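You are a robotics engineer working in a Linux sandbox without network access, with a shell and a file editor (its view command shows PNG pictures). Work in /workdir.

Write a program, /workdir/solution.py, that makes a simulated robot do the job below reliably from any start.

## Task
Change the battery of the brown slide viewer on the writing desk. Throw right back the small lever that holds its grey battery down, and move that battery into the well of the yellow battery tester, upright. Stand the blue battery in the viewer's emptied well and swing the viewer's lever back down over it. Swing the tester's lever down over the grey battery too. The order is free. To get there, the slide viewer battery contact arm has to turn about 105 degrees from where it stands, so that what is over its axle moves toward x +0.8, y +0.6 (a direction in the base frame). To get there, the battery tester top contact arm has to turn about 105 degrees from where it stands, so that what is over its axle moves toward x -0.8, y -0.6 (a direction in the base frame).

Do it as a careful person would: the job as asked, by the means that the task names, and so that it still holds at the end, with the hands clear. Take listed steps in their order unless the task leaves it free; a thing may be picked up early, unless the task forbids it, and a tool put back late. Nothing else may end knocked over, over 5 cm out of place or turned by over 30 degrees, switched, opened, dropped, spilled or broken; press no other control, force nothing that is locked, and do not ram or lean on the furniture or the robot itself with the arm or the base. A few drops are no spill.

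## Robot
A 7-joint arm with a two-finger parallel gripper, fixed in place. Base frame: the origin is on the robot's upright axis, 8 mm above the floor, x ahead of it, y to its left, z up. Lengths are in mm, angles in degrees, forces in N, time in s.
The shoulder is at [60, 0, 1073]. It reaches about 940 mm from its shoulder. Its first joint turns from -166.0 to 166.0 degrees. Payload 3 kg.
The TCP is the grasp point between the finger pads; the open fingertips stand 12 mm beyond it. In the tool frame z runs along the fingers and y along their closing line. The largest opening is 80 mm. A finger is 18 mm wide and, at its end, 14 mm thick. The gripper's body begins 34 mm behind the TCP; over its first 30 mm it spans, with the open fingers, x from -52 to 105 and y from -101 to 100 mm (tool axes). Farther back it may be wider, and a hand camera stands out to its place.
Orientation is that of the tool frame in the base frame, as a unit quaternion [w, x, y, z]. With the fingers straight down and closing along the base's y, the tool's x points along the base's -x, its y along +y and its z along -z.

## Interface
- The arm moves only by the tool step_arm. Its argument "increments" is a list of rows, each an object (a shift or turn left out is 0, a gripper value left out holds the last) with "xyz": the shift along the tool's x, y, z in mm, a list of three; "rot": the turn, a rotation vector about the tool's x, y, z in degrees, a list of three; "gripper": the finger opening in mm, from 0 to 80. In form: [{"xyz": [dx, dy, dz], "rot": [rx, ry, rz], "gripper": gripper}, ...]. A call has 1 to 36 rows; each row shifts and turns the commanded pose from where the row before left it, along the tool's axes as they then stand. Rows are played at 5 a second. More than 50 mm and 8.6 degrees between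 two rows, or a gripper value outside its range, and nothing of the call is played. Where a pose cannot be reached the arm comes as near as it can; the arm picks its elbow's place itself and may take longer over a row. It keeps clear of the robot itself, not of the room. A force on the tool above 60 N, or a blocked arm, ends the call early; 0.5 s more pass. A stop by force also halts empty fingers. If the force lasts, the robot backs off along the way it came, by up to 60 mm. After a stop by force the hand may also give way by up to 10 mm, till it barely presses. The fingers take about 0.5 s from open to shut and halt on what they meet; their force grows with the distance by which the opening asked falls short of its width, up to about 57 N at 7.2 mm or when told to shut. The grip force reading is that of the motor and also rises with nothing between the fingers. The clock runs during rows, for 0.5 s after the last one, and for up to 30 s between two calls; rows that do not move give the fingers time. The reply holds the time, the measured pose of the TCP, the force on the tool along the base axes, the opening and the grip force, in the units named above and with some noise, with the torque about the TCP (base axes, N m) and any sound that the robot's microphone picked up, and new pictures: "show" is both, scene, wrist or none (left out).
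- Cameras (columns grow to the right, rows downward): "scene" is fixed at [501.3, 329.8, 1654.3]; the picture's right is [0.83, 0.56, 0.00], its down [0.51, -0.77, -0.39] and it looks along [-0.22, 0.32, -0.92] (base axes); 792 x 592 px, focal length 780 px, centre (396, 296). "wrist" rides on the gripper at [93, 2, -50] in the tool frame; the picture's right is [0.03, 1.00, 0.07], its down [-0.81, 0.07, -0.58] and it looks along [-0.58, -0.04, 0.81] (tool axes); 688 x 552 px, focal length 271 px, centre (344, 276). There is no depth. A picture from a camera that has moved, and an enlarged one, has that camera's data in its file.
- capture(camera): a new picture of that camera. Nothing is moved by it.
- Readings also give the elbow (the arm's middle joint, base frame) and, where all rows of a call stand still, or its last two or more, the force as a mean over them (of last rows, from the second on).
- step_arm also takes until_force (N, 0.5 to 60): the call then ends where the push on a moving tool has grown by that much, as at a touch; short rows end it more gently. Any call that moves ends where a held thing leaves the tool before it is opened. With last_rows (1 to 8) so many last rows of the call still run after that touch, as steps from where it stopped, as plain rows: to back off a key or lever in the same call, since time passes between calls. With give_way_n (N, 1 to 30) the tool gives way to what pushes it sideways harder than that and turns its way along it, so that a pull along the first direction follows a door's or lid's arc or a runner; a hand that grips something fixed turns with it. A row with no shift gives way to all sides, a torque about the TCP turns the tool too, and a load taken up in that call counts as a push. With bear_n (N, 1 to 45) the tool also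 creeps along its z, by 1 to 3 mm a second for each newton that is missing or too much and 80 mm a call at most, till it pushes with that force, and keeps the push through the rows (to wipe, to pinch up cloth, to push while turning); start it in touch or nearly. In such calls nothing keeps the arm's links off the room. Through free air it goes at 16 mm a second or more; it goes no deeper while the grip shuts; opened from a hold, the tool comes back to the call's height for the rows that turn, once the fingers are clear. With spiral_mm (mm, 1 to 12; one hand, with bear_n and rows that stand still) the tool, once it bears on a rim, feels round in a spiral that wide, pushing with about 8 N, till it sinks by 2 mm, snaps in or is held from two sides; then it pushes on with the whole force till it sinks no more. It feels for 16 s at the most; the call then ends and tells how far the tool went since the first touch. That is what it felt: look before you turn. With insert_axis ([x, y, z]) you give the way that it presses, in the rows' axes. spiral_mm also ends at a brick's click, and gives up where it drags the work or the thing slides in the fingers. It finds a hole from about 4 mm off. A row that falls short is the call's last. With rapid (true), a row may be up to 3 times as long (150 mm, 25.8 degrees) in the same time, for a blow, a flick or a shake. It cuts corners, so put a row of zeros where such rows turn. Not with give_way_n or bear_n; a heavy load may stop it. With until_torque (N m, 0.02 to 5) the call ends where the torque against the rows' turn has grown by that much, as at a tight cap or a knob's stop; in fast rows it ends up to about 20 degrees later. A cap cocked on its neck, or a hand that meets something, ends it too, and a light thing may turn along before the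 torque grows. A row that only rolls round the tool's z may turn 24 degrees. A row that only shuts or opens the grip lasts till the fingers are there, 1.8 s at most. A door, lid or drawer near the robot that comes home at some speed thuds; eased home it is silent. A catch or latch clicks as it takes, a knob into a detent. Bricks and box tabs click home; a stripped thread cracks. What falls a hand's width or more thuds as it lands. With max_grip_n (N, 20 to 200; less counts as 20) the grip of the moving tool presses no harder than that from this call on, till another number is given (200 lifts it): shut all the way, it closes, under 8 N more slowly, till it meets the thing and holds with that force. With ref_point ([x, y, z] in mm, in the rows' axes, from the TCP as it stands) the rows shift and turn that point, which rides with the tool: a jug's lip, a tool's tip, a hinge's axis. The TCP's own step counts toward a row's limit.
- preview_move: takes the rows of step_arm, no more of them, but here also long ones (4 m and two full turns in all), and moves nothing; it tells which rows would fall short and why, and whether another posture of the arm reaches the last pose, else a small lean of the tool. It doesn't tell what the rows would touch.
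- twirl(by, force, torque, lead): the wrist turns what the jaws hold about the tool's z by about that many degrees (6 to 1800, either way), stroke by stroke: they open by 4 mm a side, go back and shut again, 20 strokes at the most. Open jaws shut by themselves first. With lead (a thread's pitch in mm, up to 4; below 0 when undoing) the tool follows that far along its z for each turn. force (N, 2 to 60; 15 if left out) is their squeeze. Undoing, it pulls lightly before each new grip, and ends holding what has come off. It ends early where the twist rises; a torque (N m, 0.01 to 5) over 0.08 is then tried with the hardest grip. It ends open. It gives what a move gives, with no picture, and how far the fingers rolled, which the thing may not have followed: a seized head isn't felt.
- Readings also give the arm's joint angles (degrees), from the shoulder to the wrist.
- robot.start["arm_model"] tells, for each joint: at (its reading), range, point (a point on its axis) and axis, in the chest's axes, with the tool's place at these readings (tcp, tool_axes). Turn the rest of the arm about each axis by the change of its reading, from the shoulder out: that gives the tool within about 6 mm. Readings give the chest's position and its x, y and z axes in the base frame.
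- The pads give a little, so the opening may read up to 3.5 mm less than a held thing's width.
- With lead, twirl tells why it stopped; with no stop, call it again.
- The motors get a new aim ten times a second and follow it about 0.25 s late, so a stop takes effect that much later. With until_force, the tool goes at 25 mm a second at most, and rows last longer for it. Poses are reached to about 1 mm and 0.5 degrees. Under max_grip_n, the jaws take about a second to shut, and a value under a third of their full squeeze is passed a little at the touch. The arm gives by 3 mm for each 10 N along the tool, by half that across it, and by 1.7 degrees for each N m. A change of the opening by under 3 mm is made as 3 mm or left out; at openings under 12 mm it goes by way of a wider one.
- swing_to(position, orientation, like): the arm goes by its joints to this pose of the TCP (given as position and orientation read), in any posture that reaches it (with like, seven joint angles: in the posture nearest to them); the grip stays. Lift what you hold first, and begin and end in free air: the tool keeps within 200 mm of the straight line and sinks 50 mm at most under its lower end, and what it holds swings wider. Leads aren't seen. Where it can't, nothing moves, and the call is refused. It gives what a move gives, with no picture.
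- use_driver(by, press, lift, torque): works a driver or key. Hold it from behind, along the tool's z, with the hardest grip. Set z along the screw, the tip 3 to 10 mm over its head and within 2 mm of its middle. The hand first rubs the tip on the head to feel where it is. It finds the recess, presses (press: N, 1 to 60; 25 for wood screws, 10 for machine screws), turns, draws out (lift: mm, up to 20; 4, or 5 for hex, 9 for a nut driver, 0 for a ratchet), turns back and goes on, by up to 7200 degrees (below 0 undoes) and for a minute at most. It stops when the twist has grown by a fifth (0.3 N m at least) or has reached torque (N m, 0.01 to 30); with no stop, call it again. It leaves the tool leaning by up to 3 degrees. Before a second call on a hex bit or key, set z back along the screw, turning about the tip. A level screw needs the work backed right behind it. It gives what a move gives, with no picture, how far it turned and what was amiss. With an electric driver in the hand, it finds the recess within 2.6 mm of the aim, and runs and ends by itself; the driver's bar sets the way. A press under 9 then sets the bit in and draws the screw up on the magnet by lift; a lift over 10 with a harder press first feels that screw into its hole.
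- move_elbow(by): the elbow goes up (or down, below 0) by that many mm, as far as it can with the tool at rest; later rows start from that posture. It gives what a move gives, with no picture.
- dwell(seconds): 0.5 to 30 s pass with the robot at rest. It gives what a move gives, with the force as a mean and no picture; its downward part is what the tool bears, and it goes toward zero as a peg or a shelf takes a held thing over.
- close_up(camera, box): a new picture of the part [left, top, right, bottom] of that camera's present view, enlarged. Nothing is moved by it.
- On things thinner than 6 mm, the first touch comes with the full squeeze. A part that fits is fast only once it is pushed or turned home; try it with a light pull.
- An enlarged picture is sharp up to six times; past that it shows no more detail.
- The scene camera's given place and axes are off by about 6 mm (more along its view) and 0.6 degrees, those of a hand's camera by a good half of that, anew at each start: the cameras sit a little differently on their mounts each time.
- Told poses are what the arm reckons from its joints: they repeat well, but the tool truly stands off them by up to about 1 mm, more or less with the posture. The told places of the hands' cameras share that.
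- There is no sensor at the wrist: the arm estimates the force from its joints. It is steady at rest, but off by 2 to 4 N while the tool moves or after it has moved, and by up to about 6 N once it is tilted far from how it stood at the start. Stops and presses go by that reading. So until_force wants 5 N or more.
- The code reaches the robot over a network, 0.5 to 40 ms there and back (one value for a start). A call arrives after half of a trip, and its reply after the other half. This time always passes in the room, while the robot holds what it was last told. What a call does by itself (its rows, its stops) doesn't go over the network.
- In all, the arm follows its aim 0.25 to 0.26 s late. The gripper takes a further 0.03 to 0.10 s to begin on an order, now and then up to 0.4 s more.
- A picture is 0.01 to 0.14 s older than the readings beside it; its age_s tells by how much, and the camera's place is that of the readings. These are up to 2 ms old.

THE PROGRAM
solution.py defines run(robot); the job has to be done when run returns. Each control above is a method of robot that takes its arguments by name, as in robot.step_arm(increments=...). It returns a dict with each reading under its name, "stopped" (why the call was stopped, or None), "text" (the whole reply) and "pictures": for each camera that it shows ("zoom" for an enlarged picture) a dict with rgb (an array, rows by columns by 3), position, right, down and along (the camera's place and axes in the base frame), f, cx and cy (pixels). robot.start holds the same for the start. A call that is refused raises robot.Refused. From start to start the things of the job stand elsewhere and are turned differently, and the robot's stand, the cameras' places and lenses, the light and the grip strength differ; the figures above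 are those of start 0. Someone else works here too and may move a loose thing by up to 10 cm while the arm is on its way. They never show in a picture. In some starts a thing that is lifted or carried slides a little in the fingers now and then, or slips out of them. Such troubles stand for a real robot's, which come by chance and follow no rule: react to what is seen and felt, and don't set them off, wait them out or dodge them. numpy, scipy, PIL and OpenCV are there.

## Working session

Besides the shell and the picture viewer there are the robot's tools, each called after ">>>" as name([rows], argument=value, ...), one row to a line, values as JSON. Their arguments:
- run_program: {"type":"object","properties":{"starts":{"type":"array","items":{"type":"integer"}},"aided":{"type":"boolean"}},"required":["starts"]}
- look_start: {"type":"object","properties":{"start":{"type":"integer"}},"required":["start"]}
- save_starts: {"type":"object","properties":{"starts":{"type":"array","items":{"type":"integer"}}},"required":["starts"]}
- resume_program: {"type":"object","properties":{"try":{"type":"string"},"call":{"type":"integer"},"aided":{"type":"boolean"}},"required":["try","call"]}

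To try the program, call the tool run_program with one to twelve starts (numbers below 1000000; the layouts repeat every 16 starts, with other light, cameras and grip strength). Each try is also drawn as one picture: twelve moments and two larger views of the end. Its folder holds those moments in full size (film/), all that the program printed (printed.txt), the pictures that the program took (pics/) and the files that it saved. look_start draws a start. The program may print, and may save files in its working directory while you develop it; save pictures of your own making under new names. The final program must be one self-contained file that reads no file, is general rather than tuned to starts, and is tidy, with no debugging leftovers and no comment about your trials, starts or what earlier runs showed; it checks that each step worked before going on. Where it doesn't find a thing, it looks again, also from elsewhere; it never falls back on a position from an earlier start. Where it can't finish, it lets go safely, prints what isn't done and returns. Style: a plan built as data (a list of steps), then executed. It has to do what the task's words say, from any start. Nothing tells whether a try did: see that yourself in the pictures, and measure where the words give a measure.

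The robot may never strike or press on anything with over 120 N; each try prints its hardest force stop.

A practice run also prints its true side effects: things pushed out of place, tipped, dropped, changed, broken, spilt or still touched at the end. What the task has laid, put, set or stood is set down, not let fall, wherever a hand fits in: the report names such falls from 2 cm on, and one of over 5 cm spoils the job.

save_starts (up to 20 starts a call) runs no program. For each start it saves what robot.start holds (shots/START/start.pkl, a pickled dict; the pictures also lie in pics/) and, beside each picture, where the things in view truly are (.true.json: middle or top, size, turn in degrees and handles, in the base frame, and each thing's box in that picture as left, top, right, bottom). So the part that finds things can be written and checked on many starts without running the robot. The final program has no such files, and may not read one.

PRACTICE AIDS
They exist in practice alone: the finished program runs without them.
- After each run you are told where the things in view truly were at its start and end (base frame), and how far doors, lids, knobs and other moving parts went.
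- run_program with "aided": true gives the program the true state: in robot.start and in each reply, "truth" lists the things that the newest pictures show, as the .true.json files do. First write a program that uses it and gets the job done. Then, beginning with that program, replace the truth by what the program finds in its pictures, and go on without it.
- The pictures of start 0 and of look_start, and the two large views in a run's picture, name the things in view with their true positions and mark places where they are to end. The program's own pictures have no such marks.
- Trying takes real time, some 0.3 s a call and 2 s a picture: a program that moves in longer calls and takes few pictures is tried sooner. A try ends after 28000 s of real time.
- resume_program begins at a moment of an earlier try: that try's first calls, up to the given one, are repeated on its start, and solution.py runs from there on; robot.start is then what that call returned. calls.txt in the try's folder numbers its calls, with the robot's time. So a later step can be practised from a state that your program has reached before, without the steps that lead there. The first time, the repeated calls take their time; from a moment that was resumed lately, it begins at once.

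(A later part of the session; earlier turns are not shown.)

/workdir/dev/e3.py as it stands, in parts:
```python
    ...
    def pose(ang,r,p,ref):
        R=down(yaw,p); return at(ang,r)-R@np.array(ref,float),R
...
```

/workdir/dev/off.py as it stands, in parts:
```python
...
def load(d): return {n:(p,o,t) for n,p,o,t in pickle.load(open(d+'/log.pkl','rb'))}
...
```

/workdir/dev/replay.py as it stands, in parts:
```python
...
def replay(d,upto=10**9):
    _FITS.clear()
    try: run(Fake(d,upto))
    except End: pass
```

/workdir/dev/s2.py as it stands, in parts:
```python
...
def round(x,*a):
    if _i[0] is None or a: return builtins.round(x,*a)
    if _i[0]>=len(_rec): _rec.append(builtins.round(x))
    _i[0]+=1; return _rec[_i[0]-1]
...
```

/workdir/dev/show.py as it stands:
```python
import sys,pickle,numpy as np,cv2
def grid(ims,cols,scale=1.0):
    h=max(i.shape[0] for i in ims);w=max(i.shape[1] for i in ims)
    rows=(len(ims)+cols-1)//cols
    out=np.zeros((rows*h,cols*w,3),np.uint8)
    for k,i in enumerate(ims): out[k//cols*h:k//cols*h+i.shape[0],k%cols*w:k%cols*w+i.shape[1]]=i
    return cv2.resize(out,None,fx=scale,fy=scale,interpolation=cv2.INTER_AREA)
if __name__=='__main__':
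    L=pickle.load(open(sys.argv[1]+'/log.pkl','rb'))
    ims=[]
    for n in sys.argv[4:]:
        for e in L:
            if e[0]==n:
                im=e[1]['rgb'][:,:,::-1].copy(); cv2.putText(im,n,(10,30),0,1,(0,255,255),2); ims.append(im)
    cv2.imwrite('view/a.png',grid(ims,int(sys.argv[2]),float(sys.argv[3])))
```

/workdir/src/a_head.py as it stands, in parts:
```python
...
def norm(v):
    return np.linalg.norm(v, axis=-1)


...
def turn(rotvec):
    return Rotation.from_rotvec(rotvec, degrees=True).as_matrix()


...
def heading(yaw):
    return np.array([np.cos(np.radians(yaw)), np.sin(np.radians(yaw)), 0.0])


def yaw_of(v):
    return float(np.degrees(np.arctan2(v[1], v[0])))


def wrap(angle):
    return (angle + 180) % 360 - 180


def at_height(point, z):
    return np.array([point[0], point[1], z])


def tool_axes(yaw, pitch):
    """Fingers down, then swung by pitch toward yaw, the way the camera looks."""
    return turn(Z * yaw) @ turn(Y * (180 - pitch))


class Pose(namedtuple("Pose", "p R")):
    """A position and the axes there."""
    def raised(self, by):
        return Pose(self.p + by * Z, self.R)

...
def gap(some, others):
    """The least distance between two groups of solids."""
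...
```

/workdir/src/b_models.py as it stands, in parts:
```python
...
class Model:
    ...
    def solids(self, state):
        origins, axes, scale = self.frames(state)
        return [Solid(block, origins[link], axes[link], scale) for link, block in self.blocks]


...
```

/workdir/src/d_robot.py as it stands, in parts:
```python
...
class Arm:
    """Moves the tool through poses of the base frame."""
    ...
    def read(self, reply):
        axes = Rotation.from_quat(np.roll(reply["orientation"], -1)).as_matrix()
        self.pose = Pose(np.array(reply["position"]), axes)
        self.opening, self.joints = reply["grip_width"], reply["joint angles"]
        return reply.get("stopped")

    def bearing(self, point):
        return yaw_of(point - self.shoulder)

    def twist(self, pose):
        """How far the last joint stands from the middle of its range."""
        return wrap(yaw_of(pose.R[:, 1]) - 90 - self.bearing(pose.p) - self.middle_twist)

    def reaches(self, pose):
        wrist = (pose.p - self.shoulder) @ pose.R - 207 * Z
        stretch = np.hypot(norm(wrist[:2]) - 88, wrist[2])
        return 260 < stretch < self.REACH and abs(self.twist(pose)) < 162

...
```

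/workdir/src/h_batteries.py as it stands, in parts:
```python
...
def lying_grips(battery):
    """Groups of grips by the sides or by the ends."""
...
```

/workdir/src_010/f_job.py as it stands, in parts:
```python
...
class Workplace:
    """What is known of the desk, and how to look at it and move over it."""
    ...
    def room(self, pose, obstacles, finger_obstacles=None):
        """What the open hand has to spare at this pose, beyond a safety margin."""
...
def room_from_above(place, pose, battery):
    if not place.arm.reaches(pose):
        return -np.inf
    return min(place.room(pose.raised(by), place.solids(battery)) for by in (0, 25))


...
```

View /workdir/runs/021_start56/film.png

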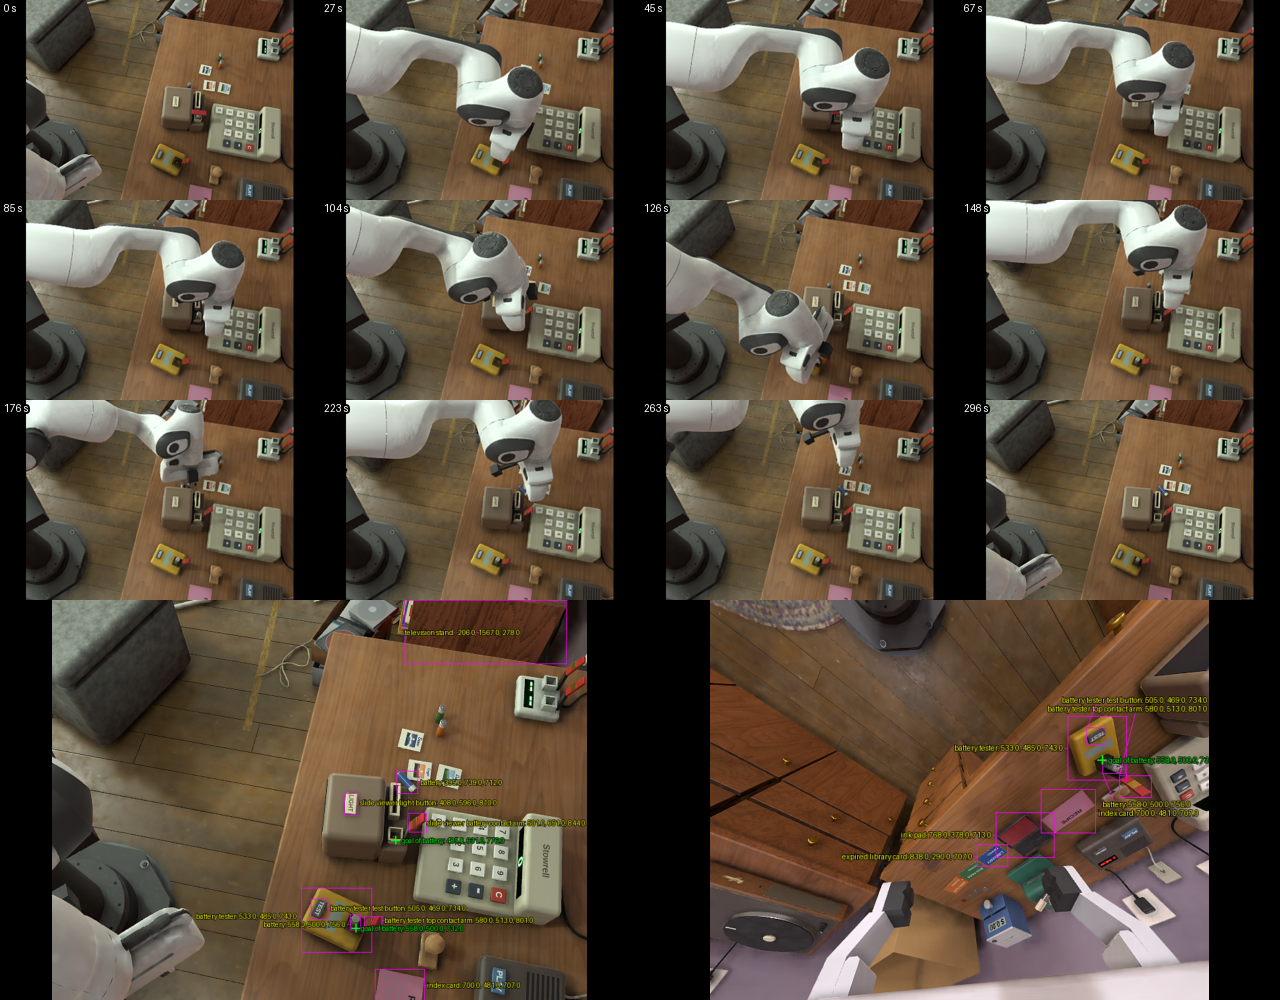

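```bash
cd /workdir && ls -la runs/*/rec.pkl | awk '{print $5,$9}' | tail -24; ls shots | head -30 | tr '\n' ' '; cat > dev/q1.py <<'E'
exec(open('dev/replay.py').read())
st=pickle.load(open(sorted(glob.glob('shots/*/start.pkl'))[0],'rb'))
class R0:
    start=st
    def capture(s,**k): return st
place=Workplace(R0())
def case56(d=3):
    k=.94; place.scale=k; place.desk=776-74.8*k
    place.viewer.state=np.r_[485,631,776,50,k,110]; place.tester.state=np.r_[558,500,732,31,k,110]; place.grey.state=np.r_[558,500,732,Z,k]
    u=heading(d); place.blue.state=np.r_[np.array([395,739,712.3])-25*k*u,u,k]
if __name__=='__main__':
    print(place.camera.mount.p,place.arm.shoulder)
    for d in (3,183,-87,93):
        case56(d); b=place.blue; n=r=0; best=-99
        print('dir',d,'local',(b.middle-place.viewer.well)@turn(Z*50)/.94,'bearing',round(place.arm.bearing(b.middle)),'gap',round(gap(b.solids(),place.viewer.solids()),1))
        for g in itertools.chain(*lying_grips(b)):
            n+=1; ob=place.solids(b); room=min(place.room(g.pose.raised(by),[g.opening],ob,ob) for by in (0,25,60)); re=place.arm.reaches(g.pose)
            r+=re
            wrist=(g.pose.p-place.arm.shoulder)@g.pose.R-207*Z
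            if re: best=max(best,room)
            if room>0: print('   room %.1f'%room,'yaw %.0f pitch %.0f'%(wrap(yaw_of(g.pose.R[:,1])-90),np.degrees(np.arcsin(-g.pose.R[2,0]))),'stretch %.0f twist %.0f'%(np.hypot(norm(wrist[:2])-88,wrist[2]),place.arm.twist(g.pose)))
        print('  grips',n,'in reach',r,'best room in reach %.1f'%best)
E
python dev/q1.py | awk '/room [0-9]/{if(++n>6)next} /^dir/{n=0} {print}'
```

```text
9558602 runs/008_start0/rec.pkl
34033845 runs/009_start0/rec.pkl
38529956 runs/010_start10/rec.pkl
36572143 runs/010_start12/rec.pkl
32238192 runs/010_start2/rec.pkl
33804397 runs/010_start4/rec.pkl
34804423 runs/010_start5/rec.pkl
33548824 runs/010_start6/rec.pkl
29182120 runs/010_start7/rec.pkl
34992806 runs/010_start9/rec.pkl
30776069 runs/013_start16/rec.pkl
37479228 runs/013_start20/rec.pkl
40098262 runs/013_start21/rec.pkl
34149605 runs/013_start22/rec.pkl
32437685 runs/013_start23/rec.pkl
35611834 runs/013_start24/rec.pkl
7370721 runs/014_start49/rec.pkl
35339065 runs/016_start18/rec.pkl
37420660 runs/016_start28/rec.pkl
35246060 runs/016_start32/rec.pkl
34603623 runs/017_start16/rec.pkl
36424169 runs/019_start45/rec.pkl
38016686 runs/020_start40/rec.pkl
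0 1 10 11 12 13 14 15 2 3 4 5 6 7 8 9 [ 93.1   3.  -50.3] [  60.1    0.  1073. ]
dir 3 local [ 26.6 147.1 -67.8] bearing 66 gap 28.3
   room 1.4 yaw -33 pitch 20 stretch 752 twist -144
   room 1.4 yaw -21 pitch 20 stretch 734 twist -132
   room 0.8 yaw 147 pitch -46 stretch 784 twist 36
   room 0.8 yaw 159 pitch -46 stretch 755 twist 48
   room 0.8 yaw 159 pitch -46 stretch 751 twist 48
   room 0.8 yaw 171 pitch -46 stretch 723 twist 60
  grips 228 in reach 25 best room in reach -12.0
dir 183 local [ 26.4 147.3 -67.8] bearing 66 gap 28.4
   room 0.8 yaw 171 pitch -46 stretch 722 twist 59
   room 0.8 yaw 171 pitch -46 stretch 721 twist 59
   room 0.8 yaw 147 pitch -46 stretch 784 twist 36
   room 0.8 yaw 159 pitch -46 stretch 754 twist 48
   room 0.8 yaw 159 pitch -46 stretch 758 twist 49
   room 1.4 yaw 147 pitch -20 stretch 752 twist 36
  grips 228 in reach 29 best room in reach -6.8
dir -87 local [ 26.4 147.1 -67.8] bearing 66 gap 21.0
   room 3.8 yaw -111 pitch 0 stretch 748 twist 138
   room 3.7 yaw -99 pitch 0 stretch 748 twist 150
   room 2.4 yaw -111 pitch 10 stretch 772 twist 138
   room 0.9 yaw -99 pitch 10 stretch 771 twist 150
   room 2.4 yaw -111 pitch 10 stretch 782 twist 138
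   room 2.4 yaw -99 pitch 10 stretch 781 twist 150
  grips 228 in reach 44 best room in reach -12.5
dir 93 local [ 26.6 147.3 -67.8] bearing 66 gap 21.2
   room 0.8 yaw 81 pitch -46 stretch 919 twist -30
   room 0.8 yaw 93 pitch -46 stretch 907 twist -18
   room 0.8 yaw 105 pitch -46 stretch 890 twist -6
   room 0.8 yaw 81 pitch -46 stretch 922 twist -30
   room 0.8 yaw 93 pitch -46 stretch 911 twist -18
   room 0.8 yaw 105 pitch -46 stretch 893 twist -6
  grips 228 in reach 40 best room in reach -7.0
```

```bash
cd /workdir && cat > dev/q2.py <<'E'
__name__='x'
exec(open('dev/q1.py').read())
from multiprocessing import Pool
# viewer well, turn, tester well, turn, blue middle
LAY=[((422,622,777),-36,(495,505,734),-64,(221,606,731)),((360,648,781),-54,(448,552,738),-51,(233,727,735)),((443,620,887),-53,(511,489,837),-60,(145,665,834)),
((378,655,836),-36,(466,528,789),-59,(168,637,786)),((485,632,776),-40,(557,500,732),-59,(355,700,729)),((439,590,911),-50,(518,455,860),-45,(272,658,857)),
((452,667,816),-44,(546,535,770),-60,(264,663,767)),((396,612,862),-36,(480,497,813),-34,(174,614,810)),((467,659,786),-49,(541,562,742),-33,(263,680,739)),
((443,570,767),-50,(515,449,724),-66,(235,593,721)),((353,654,872),-49,(449,519,823),-41,(159,787,821)),((507,555,851),-57,(587,425,803),-62,(341,706,800)),
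((453,621,799),-42,(499,486,754),-64,(239,718,752)),((355,623,771),-46,(422,518,727),-26,(199,697,724))]
def scene(n):
    rng=np.random.default_rng(n); w,a,t,c,m=LAY[n%len(LAY)]; k=(w[2]+8)/838; place.scale=k; place.desk=w[2]-74.8*k
    place.viewer.state=np.r_[w,a+90,k,110]; place.tester.state=np.r_[t,c+90,k,110]; place.grey.state=np.r_[t,Z,k]
    while True:
        u=heading(rng.uniform(0,360)); p=at_height(m,place.desk+7.05*k)+rng.uniform(20,90)*heading(rng.uniform(0,360))
        place.blue.state=np.r_[p-25*k*u,u,k]
        if gap(place.blue.solids(),place.viewer.solids())>1: return
def gen(b,pitches,skews,ends,lim):
    along=yaw_of(b.up)
    for side,pitch in itertools.product((0,180,90,-90),pitches):
        for depth in (25,) if side%180 else (9,5,25,38):
            point=b.top-depth*b.scale*b.up+9.7*Z
            for skew in (ends if side%180 else skews):
                if abs(skew)<lim*min(depth,50-depth): yield Pose(point,tool_axes(along+side+skew,pitch)),min(26+.45*(side%180+abs(skew)),70)
def feasible(reach,*a):
    Arm.REACH=reach; b=place.blue
    return any(room_from_above(place,P,b,o)>0 for P,o in gen(b,*a))
P0=(-46,-54,0,-20,10,20); P1=(-46,-35,-20,0,10,20,25)
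OPT=[(702,P0,range(-36,37,12),(0,),2.5),(702,P1,range(-48,49,4),(0,),2.5),(702,P1,range(-48,49,4),(0,-8,8,-16,16),2.5),(712,P1,range(-48,49,4),(0,-8,8,-16,16),2.5),(712,P1,range(-90,91,4),(0,),99)]
def one(n):
    scene(n) if n>=0 else case56((3,183)[n]); out=[]
    for o in OPT: out.append((out and out[-1]) or feasible(*o))
    return out
if 'go' in sys.argv:
    with Pool(2) as p: R=np.array(p.map(one,range(-2,280),4),bool)
    print('case 56',R[:2].astype(int).tolist()); print('infeasible of',len(R)-2,(~R[2:]).sum(0))
    print('by layout',[int((~R[2+i::len(LAY),0]).sum()) for i in range(len(LAY))])
E
time OMP_NUM_THREADS=1 timeout 570 python dev/q2.py go
```

```text
Traceback (most recent call last):
  File "/workdir/dev/q2.py", line 34, in <module>
    with Pool(2) as p: R=np.array(p.map(one,range(-2,280),4),bool)
                                  ~~~~~^^^^^^^^^^^^^^^^^^^^^
_pickle.PicklingError: Can't pickle <function one at 0x7f9a1f1aca40>: import of module 'x' failed

real	0m0.429s
user	0m0.357s
sys	0m0.066s
```

```bash
cd /workdir && sed -i "s/^from multiprocessing import Pool/__name__='__main__'\nfrom multiprocessing import Pool/" dev/q2.py && time OMP_NUM_THREADS=1 timeout 570 python dev/q2.py go
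```

```text
case 56 [[0, 0, 0, 0, 0], [0, 0, 0, 0, 0]]
infeasible of 280 [23 16 14 14  8]
by layout [0, 10, 0, 0, 4, 2, 1, 0, 0, 0, 3, 0, 0, 3]
real	0m51.988s
user	1m40.146s
sys	0m0.083s
```

```bash
cd /workdir && cat > dev/q3.py <<'E'
exec(open('dev/q2.py').read())
def gen2(b,rolls):
    along=yaw_of(b.up)
    for side,pitch,roll in itertools.product((0,180),P1,rolls):
        for depth in (9,5,25,38):
            point=b.top-depth*b.scale*b.up
            for skew in range(-48,49,4):
                if abs(skew)<2.5*min(depth,50-depth):
                    yaw=along+side+skew; lean=turn(roll*heading(yaw))
                    yield Pose(point+9.7*lean[:,2],lean@tool_axes(yaw,pitch)),22+.5*abs(skew),(side,pitch,roll,depth,skew)
def one2(n):
    scene(n) if n>=0 else case56((3,183)[n]); out=[feasible(*OPT[2])]; b=place.blue
    for reach,rolls in ((702,(0,)),(702,(-8,8)),(712,(-8,8,-4,4,0))):
        Arm.REACH=reach
        out.append(out[-1] or any(room_from_above(place,P,b,o)>0 for P,o,_ in gen2(b,rolls)))
    return out
with Pool(2) as p: R=np.array(p.map(one2,range(-2,280),4),bool)
print('case 56',R[:2].astype(int).tolist()); print('infeasible of',len(R)-2,(~R[2:]).sum(0))
case56(3); b=place.blue; ob=place.solids(b); T=[]
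for P,o,tag in gen2(b,(0,-8,8)):
    w=(P.p-place.arm.shoulder)@P.R-207*Z; s=np.hypot(norm(w[:2])-88,w[2])
    if s<722: T.append((round(min(place.room(P.raised(by),[o],ob,ob) for by in (0,25,60)),1),round(s),round(place.arm.twist(P)),tag))
for t in sorted(T,reverse=True)[:12]: print(*t)
E
time OMP_NUM_THREADS=1 timeout 570 python dev/q3.py
```

```text
case 56 [[0, 0, 0, 0], [0, 0, 0, 0]]
infeasible of 280 [14 14 13 12]
-2.8 710 -132 (0, 20, 8, 38, -24)
-3.0 719 44 (180, -20, -8, 25, -28)
-3.0 719 -136 (0, 20, 8, 25, -28)
-3.0 714 -136 (0, 20, 8, 38, -28)
-3.0 708 -128 (0, 25, 8, 38, -20)
-3.0 706 60 (180, -46, -8, 38, -12)
-3.1 718 56 (180, -46, -8, 25, -16)
-3.1 714 56 (180, -46, -8, 38, -16)
-3.2 717 -132 (0, 25, 8, 25, -24)
-3.2 713 -132 (0, 25, 8, 38, -24)
-3.3 718 -136 (0, 25, 8, 38, -28)
-3.3 707 56 (180, -35, -8, 38, -16)
real	1m40.830s
user	3m13.151s
sys	0m0.152s
```

```bash
cd /workdir && cmp solution.py dev/sol_021.py && echo same && wc -l solution.py && python3 -m py_compile solution.py && echo compiled && grep -n -i -E "open\(|truth|pickle|imwrite|\.save\(|debug|trial|start [0-9]" solution.py; ls; sed -n 1,330p solution.py
```

```text
same
1417 solution.py
compiled
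__pycache__
cache
dev
mont.py
pics
runs
shots
solution.py
src
src_010
src_013
src_014
src_016
src_017
src_018
src_020
src_021
start0
t.txt
v.txt
view
"""Change the slide viewer's battery and put the old one into the battery tester.

Things are measured by fitting the outlines of simple shape models to pictures
of the hand camera. Both devices are light and their levers stiff, so a lever is
gripped by its sides and the hand turns with it, a short stroke at a time.
Lengths are in mm and angles in degrees.
"""
import contextlib
import functools
import itertools
from collections import namedtuple

import cv2
import numpy as np
from scipy.ndimage import distance_transform_edt, gaussian_filter1d
from scipy.spatial.transform import Rotation

X, Y, Z = np.eye(3)
STAR = np.array([X, Y, Z, -X, -Y, -Z])

SHUT, BACK = 2.0, 110.0     # a lever's angle on a battery, and thrown right back
LEVER_PLAY = 3.5            # how near to those it has to be seen
TOUCH, GUARD = 6, 12        # N: at setting down, and at meeting something unexpected
ATTEMPTS = 6                # at each step of the plan


class Failure(Exception):
    """A step did not work."""


# ---------------------------------------------------------------- geometry

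def norm(v):
    return np.linalg.norm(v, axis=-1)


def unit(v):
    v = np.asarray(v, float)
    return v / np.maximum(norm(v), 1e-9)[..., None]


def turn(rotvec):
    return Rotation.from_rotvec(rotvec, degrees=True).as_matrix()


def rotvec_of(matrix):
    return Rotation.from_matrix(matrix).as_rotvec(degrees=True)


def turn_onto(start, end):
    return Rotation.align_vectors([unit(end)], [unit(start)])[0].as_matrix()


def heading(yaw):
    return np.array([np.cos(np.radians(yaw)), np.sin(np.radians(yaw)), 0.0])


def yaw_of(v):
    return float(np.degrees(np.arctan2(v[1], v[0])))


def wrap(angle):
    return (angle + 180) % 360 - 180


def at_height(point, z):
    return np.array([point[0], point[1], z])


def tool_axes(yaw, pitch):
    """Fingers down, then swung by pitch toward yaw, the way the camera looks."""
    return turn(Z * yaw) @ turn(Y * (180 - pitch))


class Pose(namedtuple("Pose", "p R")):
    """A position and the axes there."""

    def raised(self, by):
        return Pose(self.p + by * Z, self.R)

    def inverse(self):
        return Pose(-self.p @ self.R, self.R.T)

    def carry(self, other):
        """The other pose, given in this one's frame."""
        return Pose(self.p + self.R @ other.p, self.R @ other.R)

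    def offset(self, other):
        """The distance and the angle to the other pose."""
        return np.array([norm(other.p - self.p), norm(rotvec_of(self.R.T @ other.R))])


class Block:
    """A box with rounded edges, and the colour cue that sets it off."""

    def __init__(self, lo, hi, radius=0.0, cue=None, spacing=5.0):
        self.lo, self.hi = np.add(lo, radius), np.subtract(hi, radius)
        self.radius, self.cue = radius, cue
        self.edges = []
        for i, a, b in itertools.product(range(3), (-1, 1), (-1, 1)):
            first, second = a * np.eye(3)[i - 1], b * np.eye(3)[i - 2]
            half = (self.hi - self.lo) / 2
            count = int(round(2 * half[i] / spacing))
            for n in range(count):
                along = np.eye(3)[i] * 0.9 * ((2 * n + 1) / count - 1)
                self.edges.append((self.lo + half * (1 + first + second + along), first, second))
        corners = list(itertools.product(*zip(self.lo, self.hi)))
        self.points = np.array([e[0] for e in self.edges] + corners)


class Solid:
    """A block as it stands in the room."""

    def __init__(self, block, origin, axes, scale=1.0):
        self.block, self.origin, self.axes, self.scale = block, origin, axes, scale
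        self.radius = block.radius * scale

    def local(self, points):
        return (points - self.origin) @ self.axes / self.scale

    def points(self):
        return self.origin + self.scale * self.block.points @ self.axes.T

    def distance(self, points):
        q = self.local(points)
        out = np.maximum(self.block.lo - q, q - self.block.hi)
        return (norm(np.maximum(out, 0)) + np.minimum(out.max(-1), 0)) * self.scale - self.radius

    def hides(self, eye, points):
        start = self.local(eye)
        way = self.local(points) - start + 1e-9
        margin = 0.7 * self.block.radius
        ends = np.array([(self.block.lo - margin - start) / way,
                         (self.block.hi + margin - start) / way])
        enter, leave = ends.min(0).max(-1), ends.max(0).min(-1)
        return (enter > 0) & (enter < leave) & (enter < 1 - 1.5 / norm(way))


def gap(some, others):
    """The least distance between two groups of solids."""
    least = np.inf
    for group, rest in ((some, others), (others, some)):
        points = np.vstack([s.points for s in group])
        radii = np.concatenate([np.full(len(s.block.points), s.radius) for s in group])
        least = min(least, *((s.distance(points) - radii).min() for s in rest))
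    return least


# ------------------------------------------------------------ shape models

# How a part differs from what lies around it, in the cues (red, yellow, light).
RED, YELLOW, PALE, LIGHT, DARK, ANY = X, Y, -Y, Z, -Z, np.zeros(3)

Mark = namedtuple("Mark", "link point along faces radius cue")


class Model:
    """Marks on the edges of a shape, on rigid links that a state vector places."""

    DOUBT = 0.2     # by how much a less likely state has to fit better

    def __init__(self, blocks=(), marks=()):
        self.blocks = list(blocks)
        marks = list(marks) + [
            Mark(link, point, np.cross(second, first), (first, second), block.radius, block.cue)
            for link, block in self.blocks if block.cue is not None
            for point, first, second in block.edges]
        self.links, self.points, self.along, self.faces, self.radii, self.cues = (
            np.array(column) for column in zip(*marks))

    def frames(self, state):
        """The links' origins and axes, and the scale."""
        raise NotImplementedError

    def place(self, state):
        origins, axes, scale = self.frames(state)
        axes = np.array(axes)[self.links]
        points = np.array(origins)[self.links] + scale * np.einsum("nij,nj->ni", axes, self.points)
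        return (points, np.einsum("nij,nj->ni", axes, self.along),
                np.einsum("nij,nfj->nfi", axes, self.faces), scale * self.radii)

    def solids(self, state):
        origins, axes, scale = self.frames(state)
        return [Solid(block, origins[link], axes[link], scale) for link, block in self.blocks]


class DeviceModel(Model):
    """A device with a well and a lever. State: x, y, z, yaw, scale, lever angle.

    The origin is the middle of the well's floor, and x points to the lever's axle.
    """

    DOUBT = 0.08

    def __init__(self, body, lever, axle, floor):
        super().__init__([(0, b) for b in body] + [(1, b) for b in lever])
        self.axle, self.floor = np.array(axle), floor

    def frames(self, state):
        axes = turn(Z * state[3])
        axle = state[:3] + state[4] * axes @ self.axle
        return (state[:3], axle), (axes, axes @ turn(Y * state[5])), state[4]

    def on_lever(self, state, radius):
        (_, axle), (_, axes), scale = self.frames(state)
        return axle - scale * radius * axes[:, 0]


class BatteryModel(Model):
    """An AA cell. State: the middle of its foot, the direction to its plus end, scale."""

    RADIUS, BAND, SHOULDER, LENGTH = 7.05, 37.6, 48.6, 50.3

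    def __init__(self, cue):
        marks = []
        for yaw, z in itertools.product(range(0, 360, 90), np.linspace(3, 45, 15)):
            marks.append(Mark(0, z * Z, -Z, (heading(yaw), heading(yaw + 90)), self.RADIUS,
                              cue if z < self.BAND else ANY))
        for out in map(heading, range(0, 360, 15)):
            rim, along = (self.RADIUS - 0.8) * out, np.cross(Z, out)
            marks += [Mark(0, rim + 0.8 * Z, -along, (out, -Z), 0.8, ANY),
                      Mark(0, rim + (self.SHOULDER - 0.8) * Z, along, (out, Z), 0.8, ANY),
                      Mark(0, self.RADIUS * out + self.BAND * Z, -along, (out, ANY), 0.0, LIGHT)]
        super().__init__([(0, Block((-7, -7, 0), (7, 7, self.LENGTH), 6.5))], marks)

    def frames(self, state):
        axis = unit(state[3:6])
        side = unit(np.cross(axis, (0.5, -0.7, -0.5)))
        return (state[:3],), (np.column_stack([side, np.cross(axis, side), axis]),), state[6]


class FingerModel(Model):
    """The fingers as the hand camera shows them. State: shift, turn about the camera."""

    def __init__(self, edges, tool, eye, opening):
        self.tool, self.eye = tool, eye
        marks = []
        for (start, end, outward, cue), side in itertools.product(edges, (1, -1)):
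            mirror = np.array([1, side, 1])
            start, end = (mirror * (np.array(p) + Y * opening / 2) for p in (start, end))
            sight = start - (eye - tool.p) @ tool.R
            along = unit(end - start)
            along *= np.sign(np.cross(along, sight) @ (mirror * outward))
            marks += [Mark(0, start + t * (end - start), along, (-sight, sight), 0.0, cue)
                      for t in np.linspace(0.15, 0.85, 7)]
        super().__init__(marks=marks)

    def frames(self, state):
        skew = turn(state[3:])
        origin = self.eye + state[:3] + skew @ (self.tool.p - self.eye)
        return (origin,), (skew @ self.tool.R,), 1.0


FINGER = (Block((-9.5, 0, -5), (9.5, 14.5, 12), 0.5), Block((-10.5, 7, -36), (10.5, 28, -5), 0.5))
PALM = Block((-21, -101, -70), (21, 101, -34), 1, spacing=10)
WRIST = (Block((-53, -16, -75), (-20, 16, -44), 1),
         Block((-32, -104, -105), (32, 104, -60), 8, spacing=25),
         Block((-55, -55, -250), (55, 55, -100), 25, spacing=25),
         Block((20, -16, -90), (85, 16, -60), 2, spacing=12))
CAMERA_CASE = Block((-16, -16, -32), (16, 16, 1), 1)

# Edges of one finger's dark pad: start, end, outward direction and cue.
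PAD_EDGES = (((8.7, 9.7, -5.6), (8.7, 9.7, 8.5), Y, DARK),
             ((8.7, 1.0, 10.2), (8.7, 9.7, 10.2), Z, ANY),
             ((8.7, 9.7, 10.2), (8.7, 13.4, 10.2), Z, LIGHT),
             ((8.7, 8.25, -5.6), (-8.7, 8.25, -5.6), Y, DARK),
             ((-8.7, 0.0, -5.3), (-8.7, 8.25, -5.3), -X, ANY))
WHITE_SHANKS = np.array([(8, side * (55 + n), -15 - 3 * n) for side in (1, -1) for n in range(4)])

LEVER = (Block((-45.5, -7.8, -3.1), (3.0, 7.8, 3.1), 2.1, RED),
         Block((-26.8, -7.1, -3.8), (-12.6, 7.1, -3.1), 0.0, YELLOW, 4))     # contact plate
RIM = 17.7      # the height of a well
POST = Block((16.6, -5.8, 0.0), (23.2, 5.8, 50.6), 0.7, DARK, 6)

VIEWER = DeviceModel(
    (POST,
     Block((-12.5, -12.5, 0.0), (12.5, 12.5, RIM), 0.7, ANY, 4),             # well
     Block((-91.8, 20.2, 34.6), (-71.8, 60.0, 39.3), 1.2, LIGHT, 8),         # button
     Block((-124.0, -24.8, -74.8), (-21.5, 104.8, 35.0), 13.0, ANY, 20),     # housing
     Block((-24.0, -25.0, -74.8), (19.0, 105.0, 0.0), 6.0, None, 20),        # ledge
     Block((-8.0, 28.0, 0.0), (10.0, 92.0, 24.0), 1.0, None, 15)),           # slide slot
    LEVER, axle=(20.1, 0.0, 53.6), floor=74.8)

TESTER = DeviceModel(
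    (POST,
     Block((-13.1, -13.1, 0.0), (13.1, 13.1, RIM), 0.7, DARK, 4),            # well
     Block((-74.7, -15.9, 0.0), (-56.6, 15.9, 3.9), 1.0, PALE, 10),          # button
     Block((-44.9, -27.6, 0.3), (-24.5, 27.6, 0.3), 0.0, PALE, 7),           # display
     Block((-85.0, -39.1, -27.9), (19.0, 39.1, 0.0), 8.3, YELLOW, 12)),      # housing
    LEVER, axle=(20.1, 0.0, 53.6), floor=27.9)


# ------------------------------------------------------------------ vision

class View:
    """A picture with its camera, its colour cues and the solids that block it."""

    def __init__(self, picture, eye, axes, white=1.0):
        self.rgb, self.eye, self.axes, self.blockers = picture["rgb"], eye, axes, []
        self.f = picture["f"]
        self.centre = np.array([picture["cx"], picture["cy"]]) - 0.5
        self.size = np.array(self.rgb.shape[1::-1])
        r, g, b = np.moveaxis((self.rgb / white).astype(np.float32), 2, 0)
        self.cues = np.dstack([(r - g) / (r + g + 20), (g - b) / (g + b + 20),
                               1.5 * np.sqrt((r + g + b) / 765)])

    def project(self, points):
        q = (points - self.eye) @ self.axes
        return self.centre + self.f * q[..., :2] / np.maximum(q[..., 2:], 1.0)

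    def rays(self, pixels):
        q = (np.asarray(pixels) - self.centre) / self.f
        return unit(q @ self.axes[:, :2].T + self.axes[:, 2])

    def on_level(self, pixels, z):
        rays = self.rays(pixels)
        return self.eye + rays * (z - self.eye[2]) / np.minimum(rays[..., 2:], -0.05)

    def inside(self, pixels):
        return ((pixels > 1) & (pixels < self.size - 2)).all(-1)

    def shows(self, points):
        hidden = [solid.hides(self.eye, points) for solid in self.blockers]
        return self.inside(self.project(points)) & ~np.any(hidden, 0)

    def pixel_size(self, points):
        """The length that a pixel covers near these points."""
        return max(float(np.median((points - self.eye) @ self.axes[:, 2])), 20.0) / self.f
```

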